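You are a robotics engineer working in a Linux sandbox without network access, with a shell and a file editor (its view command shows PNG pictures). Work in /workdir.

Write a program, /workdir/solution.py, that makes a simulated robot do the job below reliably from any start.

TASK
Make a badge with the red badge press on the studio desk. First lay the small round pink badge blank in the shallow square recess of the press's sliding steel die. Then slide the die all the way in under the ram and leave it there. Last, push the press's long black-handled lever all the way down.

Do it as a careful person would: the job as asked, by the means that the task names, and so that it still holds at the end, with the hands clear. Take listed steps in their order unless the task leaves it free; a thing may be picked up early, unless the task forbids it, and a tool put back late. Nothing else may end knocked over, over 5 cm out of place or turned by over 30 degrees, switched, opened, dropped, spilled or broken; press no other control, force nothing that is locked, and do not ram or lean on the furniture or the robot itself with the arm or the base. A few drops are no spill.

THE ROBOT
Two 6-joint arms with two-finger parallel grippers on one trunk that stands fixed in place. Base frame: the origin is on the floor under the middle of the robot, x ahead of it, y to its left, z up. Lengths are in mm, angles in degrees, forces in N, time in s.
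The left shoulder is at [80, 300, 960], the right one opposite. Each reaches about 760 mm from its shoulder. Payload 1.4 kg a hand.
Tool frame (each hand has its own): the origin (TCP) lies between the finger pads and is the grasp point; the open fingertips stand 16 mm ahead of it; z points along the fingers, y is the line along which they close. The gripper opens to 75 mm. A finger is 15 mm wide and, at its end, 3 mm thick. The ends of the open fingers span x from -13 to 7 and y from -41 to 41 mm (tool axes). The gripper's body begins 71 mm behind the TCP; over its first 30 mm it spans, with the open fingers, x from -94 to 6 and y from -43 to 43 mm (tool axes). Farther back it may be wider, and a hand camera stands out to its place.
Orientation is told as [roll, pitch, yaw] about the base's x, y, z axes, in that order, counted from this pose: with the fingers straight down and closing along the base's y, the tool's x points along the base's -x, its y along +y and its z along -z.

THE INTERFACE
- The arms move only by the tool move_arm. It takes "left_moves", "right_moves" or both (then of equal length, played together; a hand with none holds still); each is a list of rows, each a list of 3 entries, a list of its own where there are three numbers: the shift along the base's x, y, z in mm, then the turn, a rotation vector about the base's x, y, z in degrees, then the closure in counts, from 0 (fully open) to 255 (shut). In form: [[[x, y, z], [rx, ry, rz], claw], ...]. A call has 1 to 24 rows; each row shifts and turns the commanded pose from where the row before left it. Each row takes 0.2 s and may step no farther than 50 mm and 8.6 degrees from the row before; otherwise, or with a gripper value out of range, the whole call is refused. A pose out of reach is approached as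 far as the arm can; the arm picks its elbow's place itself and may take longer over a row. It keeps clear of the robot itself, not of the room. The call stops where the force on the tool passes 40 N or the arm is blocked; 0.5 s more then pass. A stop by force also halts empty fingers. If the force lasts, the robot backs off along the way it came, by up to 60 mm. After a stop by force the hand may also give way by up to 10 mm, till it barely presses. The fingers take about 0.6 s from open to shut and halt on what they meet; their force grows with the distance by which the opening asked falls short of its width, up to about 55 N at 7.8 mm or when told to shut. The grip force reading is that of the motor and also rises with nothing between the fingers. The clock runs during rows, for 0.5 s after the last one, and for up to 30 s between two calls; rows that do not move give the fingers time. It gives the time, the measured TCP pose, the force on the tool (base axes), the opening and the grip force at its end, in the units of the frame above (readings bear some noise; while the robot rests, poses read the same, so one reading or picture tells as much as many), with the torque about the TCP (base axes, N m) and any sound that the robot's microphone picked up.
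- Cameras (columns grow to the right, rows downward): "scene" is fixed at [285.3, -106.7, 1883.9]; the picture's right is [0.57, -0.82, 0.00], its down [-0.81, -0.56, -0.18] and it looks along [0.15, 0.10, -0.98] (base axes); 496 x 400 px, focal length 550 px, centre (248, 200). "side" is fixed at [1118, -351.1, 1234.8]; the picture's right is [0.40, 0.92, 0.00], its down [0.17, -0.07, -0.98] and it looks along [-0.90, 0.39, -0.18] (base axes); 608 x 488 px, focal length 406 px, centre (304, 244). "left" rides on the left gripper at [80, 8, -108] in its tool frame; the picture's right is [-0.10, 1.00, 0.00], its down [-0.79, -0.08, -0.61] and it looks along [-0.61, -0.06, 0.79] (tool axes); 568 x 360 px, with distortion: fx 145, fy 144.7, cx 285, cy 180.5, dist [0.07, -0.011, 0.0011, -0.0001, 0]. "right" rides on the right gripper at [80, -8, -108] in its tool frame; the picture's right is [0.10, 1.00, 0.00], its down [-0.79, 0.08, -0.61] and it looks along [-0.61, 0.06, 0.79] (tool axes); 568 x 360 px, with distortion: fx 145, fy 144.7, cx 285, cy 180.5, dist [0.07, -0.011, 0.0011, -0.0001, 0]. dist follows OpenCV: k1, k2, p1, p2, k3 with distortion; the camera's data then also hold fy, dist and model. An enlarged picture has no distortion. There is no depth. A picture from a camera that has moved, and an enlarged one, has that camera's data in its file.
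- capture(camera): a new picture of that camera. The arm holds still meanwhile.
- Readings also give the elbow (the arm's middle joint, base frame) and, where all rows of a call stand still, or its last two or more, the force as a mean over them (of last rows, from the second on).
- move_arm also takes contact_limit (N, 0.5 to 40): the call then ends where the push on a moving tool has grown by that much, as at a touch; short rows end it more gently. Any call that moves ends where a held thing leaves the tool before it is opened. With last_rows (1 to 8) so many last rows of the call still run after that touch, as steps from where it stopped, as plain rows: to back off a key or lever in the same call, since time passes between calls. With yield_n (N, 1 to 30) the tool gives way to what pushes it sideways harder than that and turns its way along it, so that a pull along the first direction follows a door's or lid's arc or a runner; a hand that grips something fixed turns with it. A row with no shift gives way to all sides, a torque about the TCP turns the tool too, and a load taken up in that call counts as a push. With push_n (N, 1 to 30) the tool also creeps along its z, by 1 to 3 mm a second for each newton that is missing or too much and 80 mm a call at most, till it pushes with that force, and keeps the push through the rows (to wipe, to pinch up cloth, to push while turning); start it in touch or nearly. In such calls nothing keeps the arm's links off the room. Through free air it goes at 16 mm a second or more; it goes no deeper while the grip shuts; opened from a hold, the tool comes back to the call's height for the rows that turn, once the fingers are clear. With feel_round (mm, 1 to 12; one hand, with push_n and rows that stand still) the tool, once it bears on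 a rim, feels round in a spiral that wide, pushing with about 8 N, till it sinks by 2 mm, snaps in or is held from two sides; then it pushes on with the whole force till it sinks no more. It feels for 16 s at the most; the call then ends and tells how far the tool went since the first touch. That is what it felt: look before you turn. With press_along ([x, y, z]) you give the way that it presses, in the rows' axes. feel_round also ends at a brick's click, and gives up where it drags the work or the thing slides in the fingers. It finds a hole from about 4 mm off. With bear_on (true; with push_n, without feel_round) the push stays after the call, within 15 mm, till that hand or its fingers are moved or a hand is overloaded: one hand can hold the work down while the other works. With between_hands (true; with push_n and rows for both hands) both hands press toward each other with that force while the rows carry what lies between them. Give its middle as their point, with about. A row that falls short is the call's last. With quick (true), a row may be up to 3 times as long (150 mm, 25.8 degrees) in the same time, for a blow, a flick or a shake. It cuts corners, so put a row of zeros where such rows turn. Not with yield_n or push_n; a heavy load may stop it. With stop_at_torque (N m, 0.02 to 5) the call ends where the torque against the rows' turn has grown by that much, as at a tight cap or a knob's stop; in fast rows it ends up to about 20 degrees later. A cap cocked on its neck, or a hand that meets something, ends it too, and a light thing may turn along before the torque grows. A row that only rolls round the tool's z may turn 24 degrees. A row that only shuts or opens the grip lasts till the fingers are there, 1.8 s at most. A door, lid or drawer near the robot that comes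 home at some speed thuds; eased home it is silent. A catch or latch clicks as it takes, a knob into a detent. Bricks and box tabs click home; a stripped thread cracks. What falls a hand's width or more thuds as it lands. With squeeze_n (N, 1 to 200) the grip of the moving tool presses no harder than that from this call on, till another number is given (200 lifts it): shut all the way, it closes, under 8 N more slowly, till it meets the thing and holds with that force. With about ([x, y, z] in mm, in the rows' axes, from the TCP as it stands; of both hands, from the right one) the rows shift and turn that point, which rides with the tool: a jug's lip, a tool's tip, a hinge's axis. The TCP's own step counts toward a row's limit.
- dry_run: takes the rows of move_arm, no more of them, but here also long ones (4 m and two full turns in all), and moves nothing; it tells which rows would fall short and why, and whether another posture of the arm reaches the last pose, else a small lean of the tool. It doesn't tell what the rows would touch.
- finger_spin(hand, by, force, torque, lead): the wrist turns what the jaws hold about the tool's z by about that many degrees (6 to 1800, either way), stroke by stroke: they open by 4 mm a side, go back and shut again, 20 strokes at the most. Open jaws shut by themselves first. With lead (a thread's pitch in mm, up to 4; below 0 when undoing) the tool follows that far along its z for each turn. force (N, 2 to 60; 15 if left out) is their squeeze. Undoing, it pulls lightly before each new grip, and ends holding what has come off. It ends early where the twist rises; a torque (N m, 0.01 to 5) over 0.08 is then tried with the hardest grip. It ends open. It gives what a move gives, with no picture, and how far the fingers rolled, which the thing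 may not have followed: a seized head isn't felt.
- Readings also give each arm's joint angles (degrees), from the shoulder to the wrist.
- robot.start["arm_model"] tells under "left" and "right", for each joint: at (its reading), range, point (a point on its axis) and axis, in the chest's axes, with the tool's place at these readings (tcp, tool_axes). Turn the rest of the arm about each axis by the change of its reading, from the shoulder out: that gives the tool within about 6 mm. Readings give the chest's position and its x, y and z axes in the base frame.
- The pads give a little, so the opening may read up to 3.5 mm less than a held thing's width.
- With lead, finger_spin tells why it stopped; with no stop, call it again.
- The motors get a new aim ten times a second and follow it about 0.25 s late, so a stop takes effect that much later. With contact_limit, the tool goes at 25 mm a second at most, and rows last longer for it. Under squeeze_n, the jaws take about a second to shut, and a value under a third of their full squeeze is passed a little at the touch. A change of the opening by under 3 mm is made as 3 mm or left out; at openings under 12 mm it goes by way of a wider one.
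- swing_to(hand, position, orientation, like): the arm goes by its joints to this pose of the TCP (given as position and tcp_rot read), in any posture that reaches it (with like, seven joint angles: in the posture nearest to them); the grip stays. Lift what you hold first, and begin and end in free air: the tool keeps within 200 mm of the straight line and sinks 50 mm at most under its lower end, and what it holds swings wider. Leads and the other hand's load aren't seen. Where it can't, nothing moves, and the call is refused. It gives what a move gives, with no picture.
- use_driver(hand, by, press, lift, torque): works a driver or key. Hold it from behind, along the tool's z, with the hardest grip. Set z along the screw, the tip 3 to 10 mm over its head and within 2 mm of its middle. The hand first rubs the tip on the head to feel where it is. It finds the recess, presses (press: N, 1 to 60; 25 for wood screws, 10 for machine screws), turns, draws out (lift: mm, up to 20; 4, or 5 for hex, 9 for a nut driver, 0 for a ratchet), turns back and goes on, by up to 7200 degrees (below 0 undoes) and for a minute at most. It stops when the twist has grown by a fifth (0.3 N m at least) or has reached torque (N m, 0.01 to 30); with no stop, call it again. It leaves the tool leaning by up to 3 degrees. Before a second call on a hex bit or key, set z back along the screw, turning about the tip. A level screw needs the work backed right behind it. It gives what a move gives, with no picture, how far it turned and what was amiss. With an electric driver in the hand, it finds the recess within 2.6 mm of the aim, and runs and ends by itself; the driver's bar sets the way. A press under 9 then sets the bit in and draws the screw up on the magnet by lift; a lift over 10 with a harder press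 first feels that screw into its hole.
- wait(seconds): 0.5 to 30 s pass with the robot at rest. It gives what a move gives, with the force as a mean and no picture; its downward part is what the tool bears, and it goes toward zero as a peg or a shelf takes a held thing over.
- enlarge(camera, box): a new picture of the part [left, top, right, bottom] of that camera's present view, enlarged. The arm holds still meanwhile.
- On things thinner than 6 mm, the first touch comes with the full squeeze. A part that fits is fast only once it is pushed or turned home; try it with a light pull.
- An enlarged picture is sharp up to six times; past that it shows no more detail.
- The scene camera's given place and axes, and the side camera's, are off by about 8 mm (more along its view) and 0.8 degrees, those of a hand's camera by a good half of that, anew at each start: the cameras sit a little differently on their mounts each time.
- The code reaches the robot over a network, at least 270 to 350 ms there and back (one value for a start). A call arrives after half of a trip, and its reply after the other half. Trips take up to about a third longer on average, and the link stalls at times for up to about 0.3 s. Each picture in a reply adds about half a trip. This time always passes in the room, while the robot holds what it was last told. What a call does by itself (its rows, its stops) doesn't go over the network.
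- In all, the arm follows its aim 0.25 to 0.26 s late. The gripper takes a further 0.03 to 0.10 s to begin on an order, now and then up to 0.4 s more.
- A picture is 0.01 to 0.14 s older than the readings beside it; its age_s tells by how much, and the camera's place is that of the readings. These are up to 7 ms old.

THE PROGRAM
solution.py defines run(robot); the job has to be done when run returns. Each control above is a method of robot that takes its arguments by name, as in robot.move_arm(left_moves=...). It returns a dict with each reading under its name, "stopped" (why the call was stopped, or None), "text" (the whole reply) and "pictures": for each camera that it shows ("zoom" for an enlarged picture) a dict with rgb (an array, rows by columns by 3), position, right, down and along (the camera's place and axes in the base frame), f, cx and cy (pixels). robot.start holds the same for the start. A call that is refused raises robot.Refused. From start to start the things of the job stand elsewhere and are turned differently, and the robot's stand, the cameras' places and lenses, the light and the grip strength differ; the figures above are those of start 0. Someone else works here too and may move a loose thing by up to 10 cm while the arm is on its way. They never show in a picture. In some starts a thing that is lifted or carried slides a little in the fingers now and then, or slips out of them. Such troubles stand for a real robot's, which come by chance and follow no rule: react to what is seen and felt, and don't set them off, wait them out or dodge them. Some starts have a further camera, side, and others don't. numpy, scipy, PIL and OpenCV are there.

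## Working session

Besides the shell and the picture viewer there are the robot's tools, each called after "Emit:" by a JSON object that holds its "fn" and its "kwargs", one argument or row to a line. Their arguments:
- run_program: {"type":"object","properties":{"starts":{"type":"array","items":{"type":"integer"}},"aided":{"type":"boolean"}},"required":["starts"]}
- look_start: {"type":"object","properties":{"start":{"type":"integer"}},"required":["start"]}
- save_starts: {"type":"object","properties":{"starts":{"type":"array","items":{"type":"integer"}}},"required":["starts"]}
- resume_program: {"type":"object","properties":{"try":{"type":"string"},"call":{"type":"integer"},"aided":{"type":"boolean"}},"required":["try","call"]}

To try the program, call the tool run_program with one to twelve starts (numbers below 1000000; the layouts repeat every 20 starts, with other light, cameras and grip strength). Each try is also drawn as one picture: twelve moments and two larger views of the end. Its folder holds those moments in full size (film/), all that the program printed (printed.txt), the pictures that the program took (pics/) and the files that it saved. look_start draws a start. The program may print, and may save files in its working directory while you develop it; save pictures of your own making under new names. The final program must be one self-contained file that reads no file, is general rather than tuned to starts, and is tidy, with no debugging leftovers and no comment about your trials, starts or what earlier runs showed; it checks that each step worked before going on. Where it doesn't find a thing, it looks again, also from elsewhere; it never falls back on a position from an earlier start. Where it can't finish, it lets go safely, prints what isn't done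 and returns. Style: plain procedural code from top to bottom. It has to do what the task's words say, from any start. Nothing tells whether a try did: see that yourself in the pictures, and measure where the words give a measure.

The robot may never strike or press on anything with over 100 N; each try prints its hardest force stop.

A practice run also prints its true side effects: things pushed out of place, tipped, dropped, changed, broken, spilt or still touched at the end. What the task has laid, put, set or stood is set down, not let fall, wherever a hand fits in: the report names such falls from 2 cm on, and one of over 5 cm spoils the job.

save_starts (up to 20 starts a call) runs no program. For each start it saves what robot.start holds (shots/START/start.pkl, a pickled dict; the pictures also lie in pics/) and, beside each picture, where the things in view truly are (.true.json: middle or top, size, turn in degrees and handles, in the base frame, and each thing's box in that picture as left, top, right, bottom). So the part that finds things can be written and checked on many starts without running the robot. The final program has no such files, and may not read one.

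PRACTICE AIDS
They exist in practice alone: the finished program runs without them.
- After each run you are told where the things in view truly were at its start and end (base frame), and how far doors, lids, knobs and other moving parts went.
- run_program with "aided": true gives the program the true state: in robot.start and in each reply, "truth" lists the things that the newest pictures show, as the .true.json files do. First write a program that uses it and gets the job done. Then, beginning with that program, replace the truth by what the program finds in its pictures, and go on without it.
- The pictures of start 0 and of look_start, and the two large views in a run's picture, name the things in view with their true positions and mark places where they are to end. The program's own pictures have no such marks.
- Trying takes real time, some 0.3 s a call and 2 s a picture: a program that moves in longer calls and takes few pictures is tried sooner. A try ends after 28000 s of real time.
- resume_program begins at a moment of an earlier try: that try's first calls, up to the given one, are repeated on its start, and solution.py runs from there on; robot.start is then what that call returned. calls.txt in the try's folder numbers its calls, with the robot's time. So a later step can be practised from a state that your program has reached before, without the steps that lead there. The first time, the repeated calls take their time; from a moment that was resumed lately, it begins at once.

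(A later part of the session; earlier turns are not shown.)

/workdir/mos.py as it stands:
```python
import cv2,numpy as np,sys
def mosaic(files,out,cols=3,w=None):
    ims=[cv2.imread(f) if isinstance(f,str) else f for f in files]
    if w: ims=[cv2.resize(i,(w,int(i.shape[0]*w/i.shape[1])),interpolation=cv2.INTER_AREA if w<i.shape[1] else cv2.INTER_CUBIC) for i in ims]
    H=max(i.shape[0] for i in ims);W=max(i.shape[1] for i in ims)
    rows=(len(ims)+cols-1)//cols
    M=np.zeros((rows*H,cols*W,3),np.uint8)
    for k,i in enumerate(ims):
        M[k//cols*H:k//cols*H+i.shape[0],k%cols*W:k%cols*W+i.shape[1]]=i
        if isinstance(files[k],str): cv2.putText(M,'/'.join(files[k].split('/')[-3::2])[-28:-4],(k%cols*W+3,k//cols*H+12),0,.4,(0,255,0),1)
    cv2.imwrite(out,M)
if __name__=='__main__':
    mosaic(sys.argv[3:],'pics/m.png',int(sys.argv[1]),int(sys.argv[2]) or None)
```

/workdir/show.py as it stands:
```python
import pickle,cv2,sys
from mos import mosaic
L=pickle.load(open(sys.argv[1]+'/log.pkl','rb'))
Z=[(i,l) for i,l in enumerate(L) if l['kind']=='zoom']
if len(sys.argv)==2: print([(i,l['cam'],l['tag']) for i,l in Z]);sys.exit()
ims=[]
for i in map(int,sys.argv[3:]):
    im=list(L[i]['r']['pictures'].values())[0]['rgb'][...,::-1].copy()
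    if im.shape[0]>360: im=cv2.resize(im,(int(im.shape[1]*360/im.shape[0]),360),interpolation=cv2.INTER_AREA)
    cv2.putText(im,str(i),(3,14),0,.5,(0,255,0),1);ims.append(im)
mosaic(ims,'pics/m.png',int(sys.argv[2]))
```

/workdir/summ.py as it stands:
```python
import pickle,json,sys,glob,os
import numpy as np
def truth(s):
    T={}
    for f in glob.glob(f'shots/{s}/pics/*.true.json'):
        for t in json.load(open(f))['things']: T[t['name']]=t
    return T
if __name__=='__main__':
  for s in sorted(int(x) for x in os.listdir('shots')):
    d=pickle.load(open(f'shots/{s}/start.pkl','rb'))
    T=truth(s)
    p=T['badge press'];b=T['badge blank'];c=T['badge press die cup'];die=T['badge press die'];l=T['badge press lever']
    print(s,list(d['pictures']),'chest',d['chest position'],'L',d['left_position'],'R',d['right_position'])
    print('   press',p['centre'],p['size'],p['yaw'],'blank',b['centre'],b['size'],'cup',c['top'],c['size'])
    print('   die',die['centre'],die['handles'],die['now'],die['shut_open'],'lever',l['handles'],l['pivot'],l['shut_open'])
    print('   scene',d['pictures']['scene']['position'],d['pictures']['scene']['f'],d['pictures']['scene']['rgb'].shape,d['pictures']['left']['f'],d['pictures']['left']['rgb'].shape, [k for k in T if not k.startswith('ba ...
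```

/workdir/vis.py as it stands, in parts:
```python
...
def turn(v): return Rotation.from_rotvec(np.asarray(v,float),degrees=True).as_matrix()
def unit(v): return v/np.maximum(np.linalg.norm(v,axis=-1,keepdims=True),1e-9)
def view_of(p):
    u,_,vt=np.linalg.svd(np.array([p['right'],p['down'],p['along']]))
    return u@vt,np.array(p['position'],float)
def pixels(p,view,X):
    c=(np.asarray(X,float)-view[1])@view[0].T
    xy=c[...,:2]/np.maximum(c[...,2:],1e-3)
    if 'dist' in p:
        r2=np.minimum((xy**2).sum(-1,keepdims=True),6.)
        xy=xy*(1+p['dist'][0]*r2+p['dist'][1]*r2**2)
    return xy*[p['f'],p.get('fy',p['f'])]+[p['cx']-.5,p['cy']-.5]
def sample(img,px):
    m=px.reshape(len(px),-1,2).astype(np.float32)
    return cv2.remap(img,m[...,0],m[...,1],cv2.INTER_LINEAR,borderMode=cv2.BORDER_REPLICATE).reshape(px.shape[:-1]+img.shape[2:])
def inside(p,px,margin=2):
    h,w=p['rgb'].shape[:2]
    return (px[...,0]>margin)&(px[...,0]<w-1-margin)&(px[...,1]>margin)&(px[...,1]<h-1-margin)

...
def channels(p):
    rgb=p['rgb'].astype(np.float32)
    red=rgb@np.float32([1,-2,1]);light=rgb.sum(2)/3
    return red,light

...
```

```bash
cd /workdir && cat > find.py <<'E'
from vis import *
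def redness(p):
    red,light=channels(p)
    return red/(light+25)
def top_view(p,view,image,height,low,size,step):
    """The image laid out on a level plane; columns run along x, rows along y."""
    x,y=np.meshgrid(low[0]+step*np.arange(size[0]),low[1]+step*np.arange(size[1]))
    X=np.stack([x,y,np.full(x.shape,height)],-1)
    px=pixels(p,view,X)
    seen=inside(p,px,0)&(unit(X-view[1])@view[0][2]>.4)
    return sample(image,px)*seen,seen
def press_guesses(p,heights=(700.,750.,800.),count=4):
    view=view_of(p);step=5.;low=np.array([0.,-900.])
    g=step*np.arange(-36,37);x,y=np.meshgrid(g,g)
    out=[]
    for h in heights:
        top,_=top_view(p,view,np.clip((redness(p)-.25)/.3,0,1),h+20,low,(220,360),step)
        top=top.astype(np.float32)
        for yaw in range(-180,180,5):
            u,v,_=np.tensordot(turn([0,0,-yaw]),[x,y,0*x],1)
            base=(abs(u)<140)&(abs(v)<75);die=(abs(u+80)<38)&(abs(v)<44)
            t=np.where(die,-1.5,np.where(base,1.,-1.*((abs(u)<165)&(abs(v)<100))))
            s=cv2.filter2D(top,-1,t.astype(np.float32))/(t>0).sum()
            j,i=np.unravel_index(s.argmax(),s.shape)
            out.append((s[j,i],np.r_[low+step*np.array([i,j]),h],yaw))
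    out.sort(key=lambda o:-o[0]);best=[]
    for o in out:
        if all(np.linalg.norm(o[1][:2]-b[1][:2])>60 or abs((o[2]-b[2]+180)%360-180)>25 for b in best): best.append(o)
    return best[:count]
E
cat > t5.py <<'E'
import pickle,time
from find import *
from summ import truth
for s in range(20):
    d=pickle.load(open(f'shots/{s}/start.pkl','rb'));T=truth(s);p=d['pictures']['scene']
    t=time.time();g=press_guesses(p)
    c=np.array(T['badge press']['centre']);yaw=T['badge press']['yaw']+90
    print(s,round(time.time()-t,1),[(round(float(a),2),(b[:2]-c[:2]).astype(int).tolist(),b[2],y-yaw) for a,b,y in g[:3]])
E
python3 t5.py; python3 mos.py 5 330 shots/{0..19}/pics/000_scene.png
```

```text
0 0.8 [(0.45, [11, 19], np.float64(700.0), 0.0), (0.34, [76, -61], np.float64(700.0), 175.0), (0.28, [96, -16], np.float64(750.0), -130.0)]
1 0.7 [(0.45, [2, -1], np.float64(750.0), 0.0), (0.34, [97, -91], np.float64(700.0), 180.0), (0.33, [17, -76], np.float64(700.0), 70.0)]
2 0.7 [(0.36, [0, 10], np.float64(750.0), 0.0), (0.31, [70, 50], np.float64(700.0), -60.0), (0.31, [120, 25], np.float64(700.0), -170.0)]
3 0.7 [(0.46, [1, 9], np.float64(750.0), 0.0), (0.34, [101, -76], np.float64(700.0), 180.0), (0.34, [21, -66], np.float64(700.0), 70.0)]
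4 0.7 [(0.37, [1, 10], np.float64(700.0), 0.0), (0.26, [81, -65], np.float64(700.0), 180.0), (0.25, [91, 5], np.float64(700.0), -95.0)]
5 0.7 [(0.21, [11, -1], np.float64(750.0), 0.0), (0.18, [91, -96], np.float64(700.0), 180.0), (0.17, [86, -26], np.float64(700.0), -80.0)]
6 0.7 [(0.62, [11, 0], np.float64(700.0), 0.0), (0.49, [86, -75], np.float64(700.0), 180.0), (0.41, [101, -35], np.float64(700.0), -105.0)]
7 0.7 [(0.61, [7, -5], np.float64(750.0), 0.0), (0.45, [72, -80], np.float64(750.0), 175.0), (0.39, [112, -40], np.float64(750.0), -130.0)]
8 0.7 [(0.54, [-4, 5], np.float64(700.0), 0.0), (0.39, [106, -40], np.float64(700.0), -135.0), (0.38, [76, -75], np.float64(700.0), 155.0)]
9 0.7 [(0.3, [-14, 0], np.float64(750.0), 0.0), (0.21, [86, -100], np.float64(700.0), 180.0), (0.2, [76, -35], np.float64(700.0), -90.0)]
10 0.7 [(0.38, [6, -6], np.float64(750.0), 0.0), (0.3, [101, -66], np.float64(750.0), 195.0), (0.28, [81, -26], np.float64(700.0), -110.0)]
11 0.7 [(0.57, [36, -6], np.float64(750.0), 0.0), (0.46, [101, -81], np.float64(750.0), 175.0), (0.4, [66, -86], np.float64(700.0), 70.0)]
12 0.8 [(0.32, [12, 5], np.float64(750.0), 0.0), (0.22, [7, 10], np.float64(750.0), 180.0), (0.19, [42, -95], np.float64(700.0), 65.0)]
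13 0.8 [(0.33, [6, 9], np.float64(700.0), 0.0), (0.22, [61, -66], np.float64(750.0), 175.0), (0.2, [96, -31], np.float64(750.0), -130.0)]
14 0.8 [(0.37, [7, 4], np.float64(750.0), 0.0), (0.29, [82, -11], np.float64(700.0), -65.0), (0.29, [47, -106], np.float64(700.0), 105.0)]
15 0.8 [(0.69, [11, 9], np.float64(700.0), 0.0), (0.56, [66, -66], np.float64(750.0), 180.0), (0.47, [106, -26], np.float64(700.0), -105.0)]
16 0.8 [(0.61, [16, 9], np.float64(750.0), 0.0), (0.48, [96, -61], np.float64(700.0), 180.0), (0.4, [36, -61], np.float64(700.0), 75.0)]
17 0.8 [(0.62, [6, -11], np.float64(700.0), 0.0), (0.51, [76, -81], np.float64(700.0), 180.0), (0.42, [101, -51], np.float64(700.0), -110.0)]
18 0.8 [(0.27, [21, -51], np.float64(700.0), 0.0), (0.24, [91, -106], np.float64(700.0), 185.0), (0.24, [76, -41], np.float64(700.0), -70.0)]
19 0.8 [(0.51, [-3, 4], np.float64(750.0), 0.0), (0.36, [67, -66], np.float64(750.0), 180.0), (0.32, [22, -76], np.float64(700.0), 65.0)]
```

View /workdir/pics/m.png

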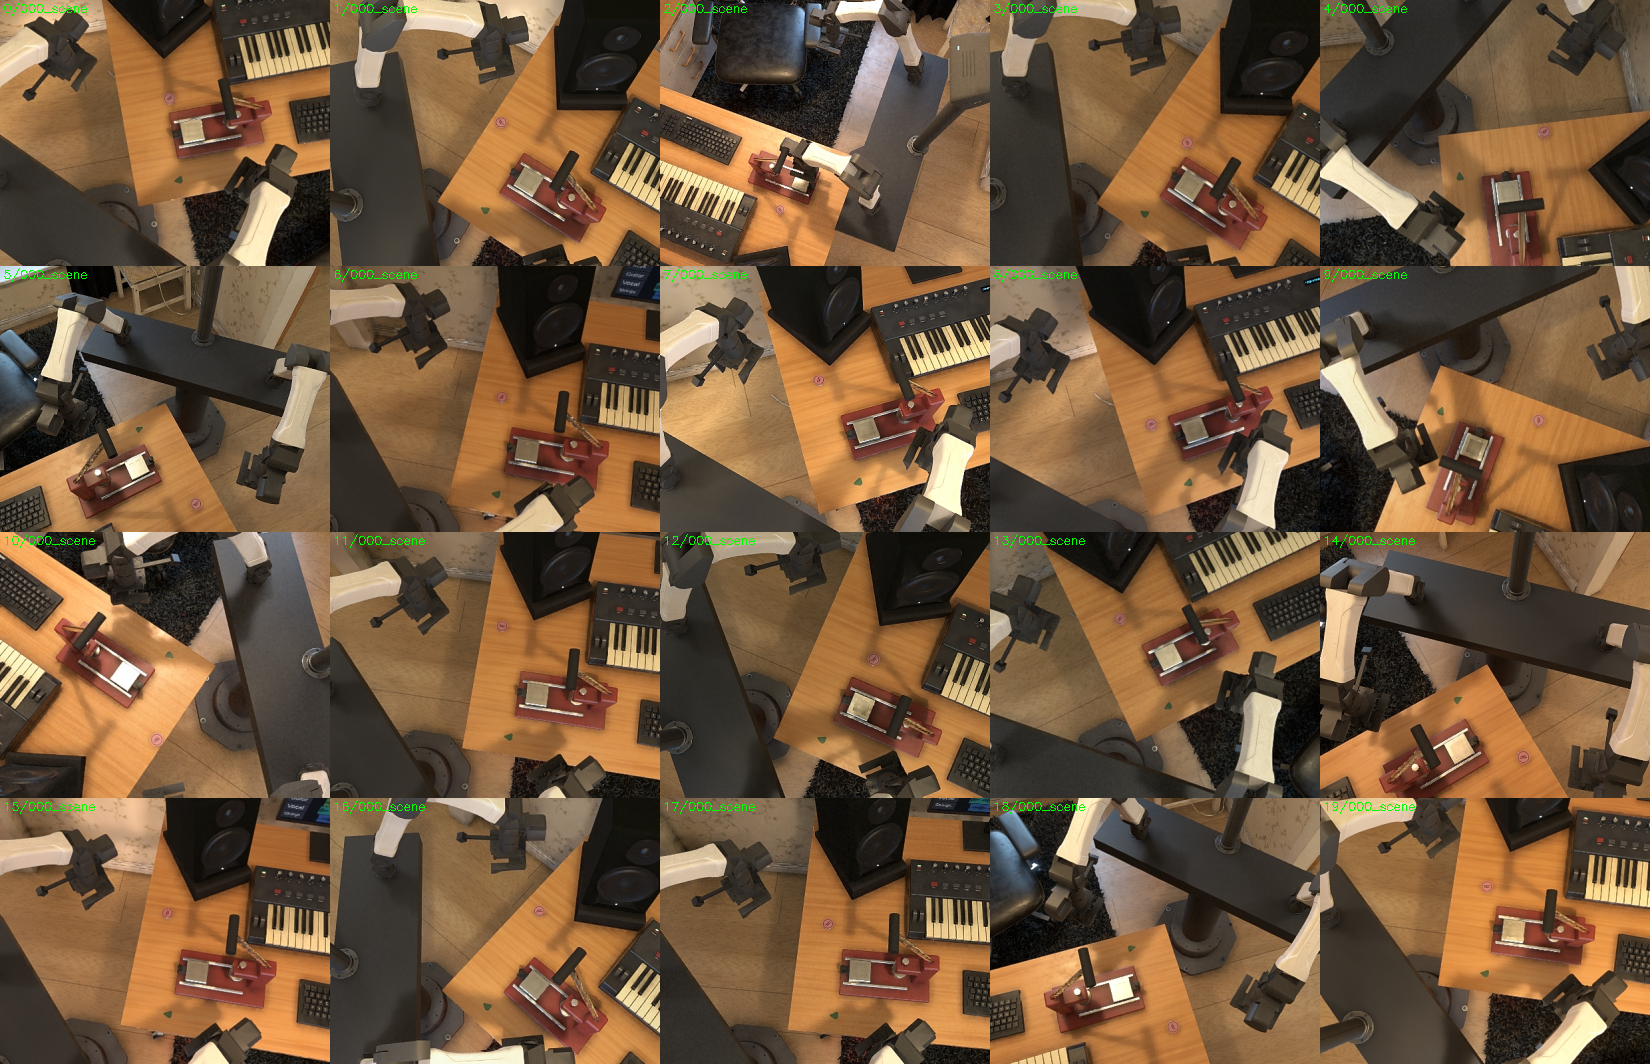

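```bash
cd /workdir && for r in 004 005; do python3 show.py runs/${r}_start0; done
```

```text
[(1, 'scene', ''), (2, 'scene', ''), (6, 'left', ''), (7, 'left', ''), (11, 'left', ''), (12, 'left', ''), (16, 'left', ''), (17, 'left', ''), (21, 'left', ''), (22, 'left', ''), (26, 'left', ''), (27, 'left', ''), (31, 'left', ''), (32, 'left', ''), (36, 'left', ''), (37, 'left', ''), (41, 'left', ''), (42, 'left', ''), (46, 'left', ''), (47, 'left', ''), (51, 'left', ''), (52, 'left', ''), (57, 'left', ''), (61, 'left', ''), (65, 'left', '')]
[(1, 'scene', ''), (2, 'scene', ''), (3, 'scene', ''), (4, 'side', ''), (8, 'left', ('blank', 130)), (12, 'left', ('blank', 80)), (16, 'left', ('blank', 45)), (18, 'left', ('tips', 0)), (20, 'left', ('tips', 120)), (22, 'left', ('tips', 255)), (23, 'side', ''), (29, 'left', ('press',)), (30, 'left', ('cup',)), (34, 'left', ('press',)), (35, 'left', ('cup',)), (39, 'left', ('press',)), (40, 'left', ('cup',)), (44, 'left', ('press',)), (45, 'left', ('cup',)), (46, 'scene', ('over',)), (47, 'side', ('over',)), (51, 'right', ('press',)), (52, 'right', ('cup',)), (56, 'right', ('press',)), (57, 'right', ('cup',)), (61, 'right', ('press',)), (62, 'right', ('cup',))]
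```

```bash
cd /workdir && python3 show.py runs/005_start0 3 8 12 16 18 20 22 39 44 45
```

```text
(no output)
```

View /workdir/pics/m.png

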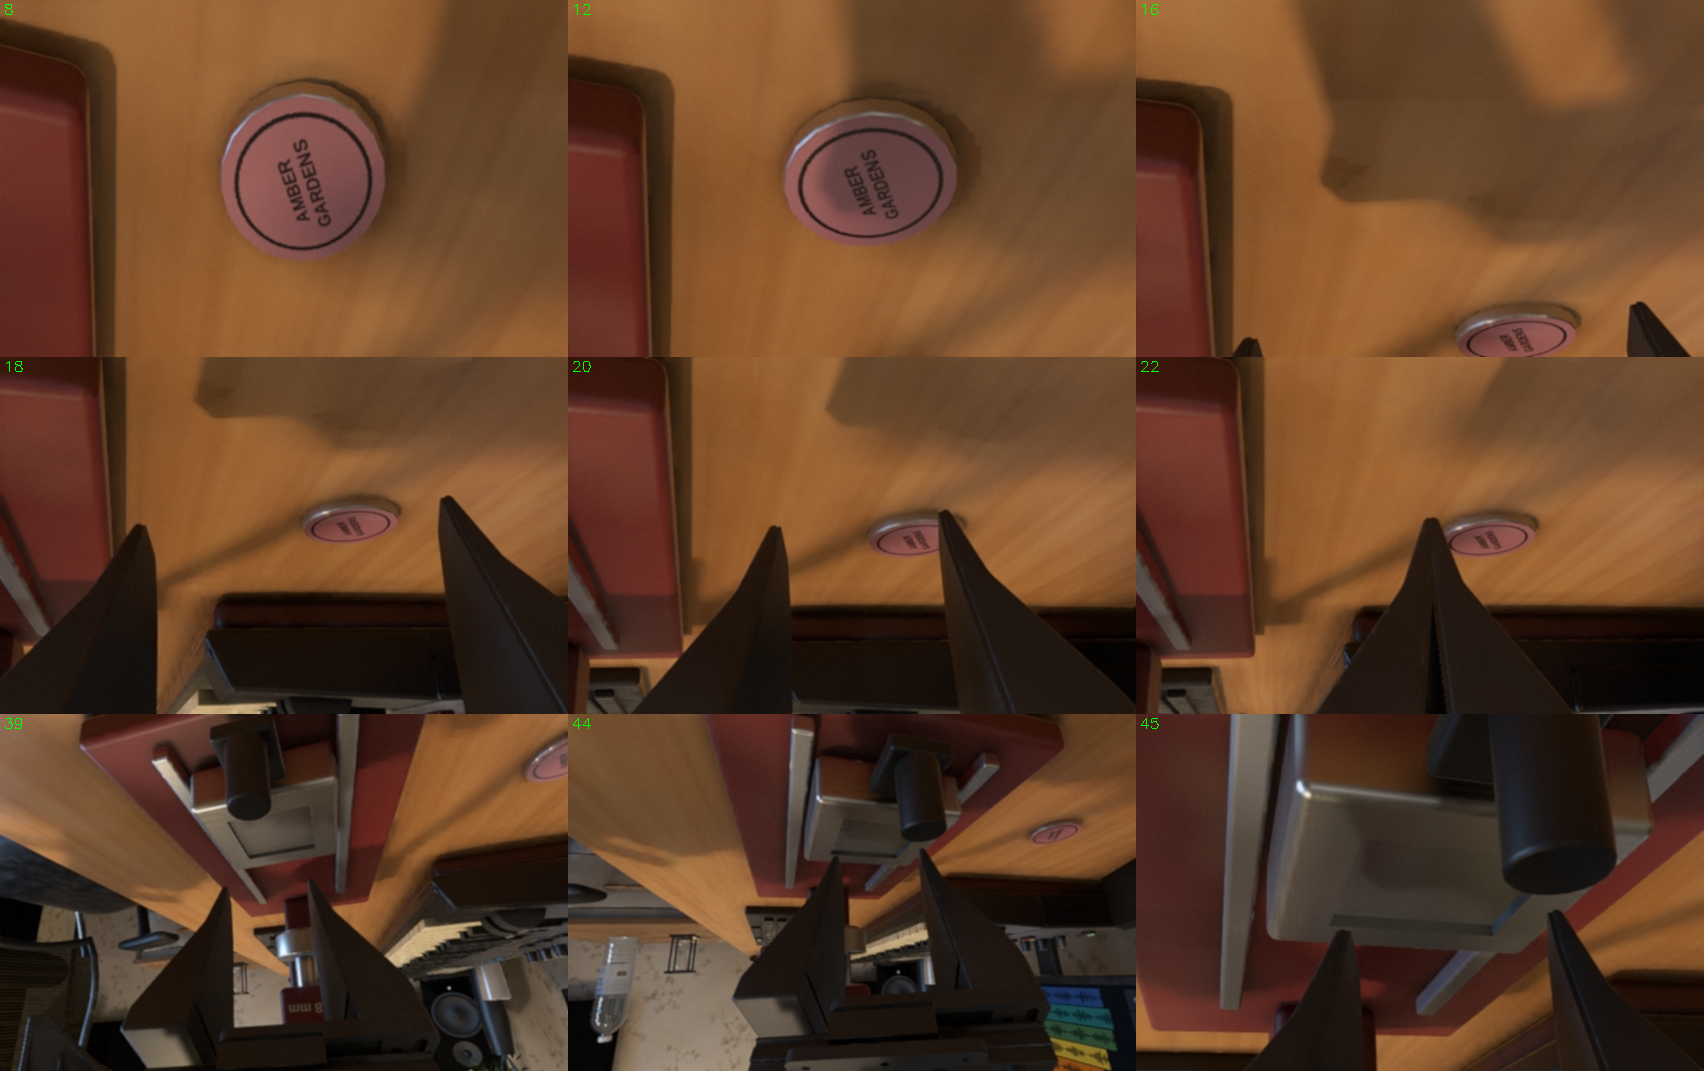

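```bash
cd /workdir && cat > t6.py <<'E'
import pickle,json
from find import *
from summ import truth
from mos import mosaic
ims=[]
for s in range(20):
    d=pickle.load(open(f'shots/{s}/start.pkl','rb'));row=''
    for cam in ('scene','left','side'):
        p=d['pictures'][cam];T={t['name']:t for t in json.load(open(f'shots/{s}/pics/000_{cam}.true.json'))['things']}
        if 'badge blank' not in T: row+=' '*44;continue
        l,t,r,b=T['badge blank']['box'];cx,cy=(l+r)//2,(t+b)//2
        if min(cx,cy)<20: row+=' '*44;continue
        im=p['rgb'][cy-20:cy+20,cx-20:cx+20].astype(float)
        if im.shape[:2]!=(40,40): row+=' '*44;continue
        ims.append(cv2.resize(im[...,::-1].astype(np.uint8),(160,160),interpolation=cv2.INTER_NEAREST))
        a=np.log((im[...,0]+5)/(im[...,1]+5));bb=np.log((im[...,2]+5)/(im[...,1]+5))
        k=np.argsort(-(a+bb)[12:28,12:28].ravel())[:12 if cam!='scene' else 60]
        row+=f" {cam} blank {a[12:28,12:28].ravel()[k].mean():.2f} {bb[12:28,12:28].ravel()[k].mean():5.2f} desk {np.median(a):.2f} {np.median(bb):5.2f} |"
    print(s,row)
mosaic(ims,'pics/m.png',10)
E
python3 t6.py
```

```text
0  scene blank 0.53 -0.13 desk 0.42 -0.61 | left blank 0.51 -0.05 desk 0.41 -0.58 | side blank 0.62 -0.07 desk 0.34 -0.46 |
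1  scene blank 0.70 -0.26 desk 0.39 -0.63 | left blank 0.51 -0.14 desk 0.40 -0.60 | side blank 0.58 -0.22 desk 0.37 -0.47 |
2  scene blank 0.53 -0.20 desk 0.41 -0.55 | left blank 0.50 -0.05 desk 0.38 -0.60 | side blank 0.76 -0.10 desk 0.40 -0.58 |
3  scene blank 0.57 -0.19 desk 0.42 -0.64 | left blank 0.53 -0.15 desk 0.43 -0.65 | side blank 0.76 -0.28 desk 0.35 -0.56 |
4  scene blank 0.53 -0.08 desk 0.36 -0.54 | left blank 0.42 -0.07 desk 0.35 -0.56 | side blank 0.48 -0.07 desk 0.35 -0.46 |Traceback (most recent call last):
  File "/workdir/t6.py", line 11, in <module>
    l,t,r,b=T['badge blank']['box'];cx,cy=(l+r)//2,(t+b)//2
            ~~~~~~~~~~~~~~~~^^^^^^^
KeyError: 'box'
```

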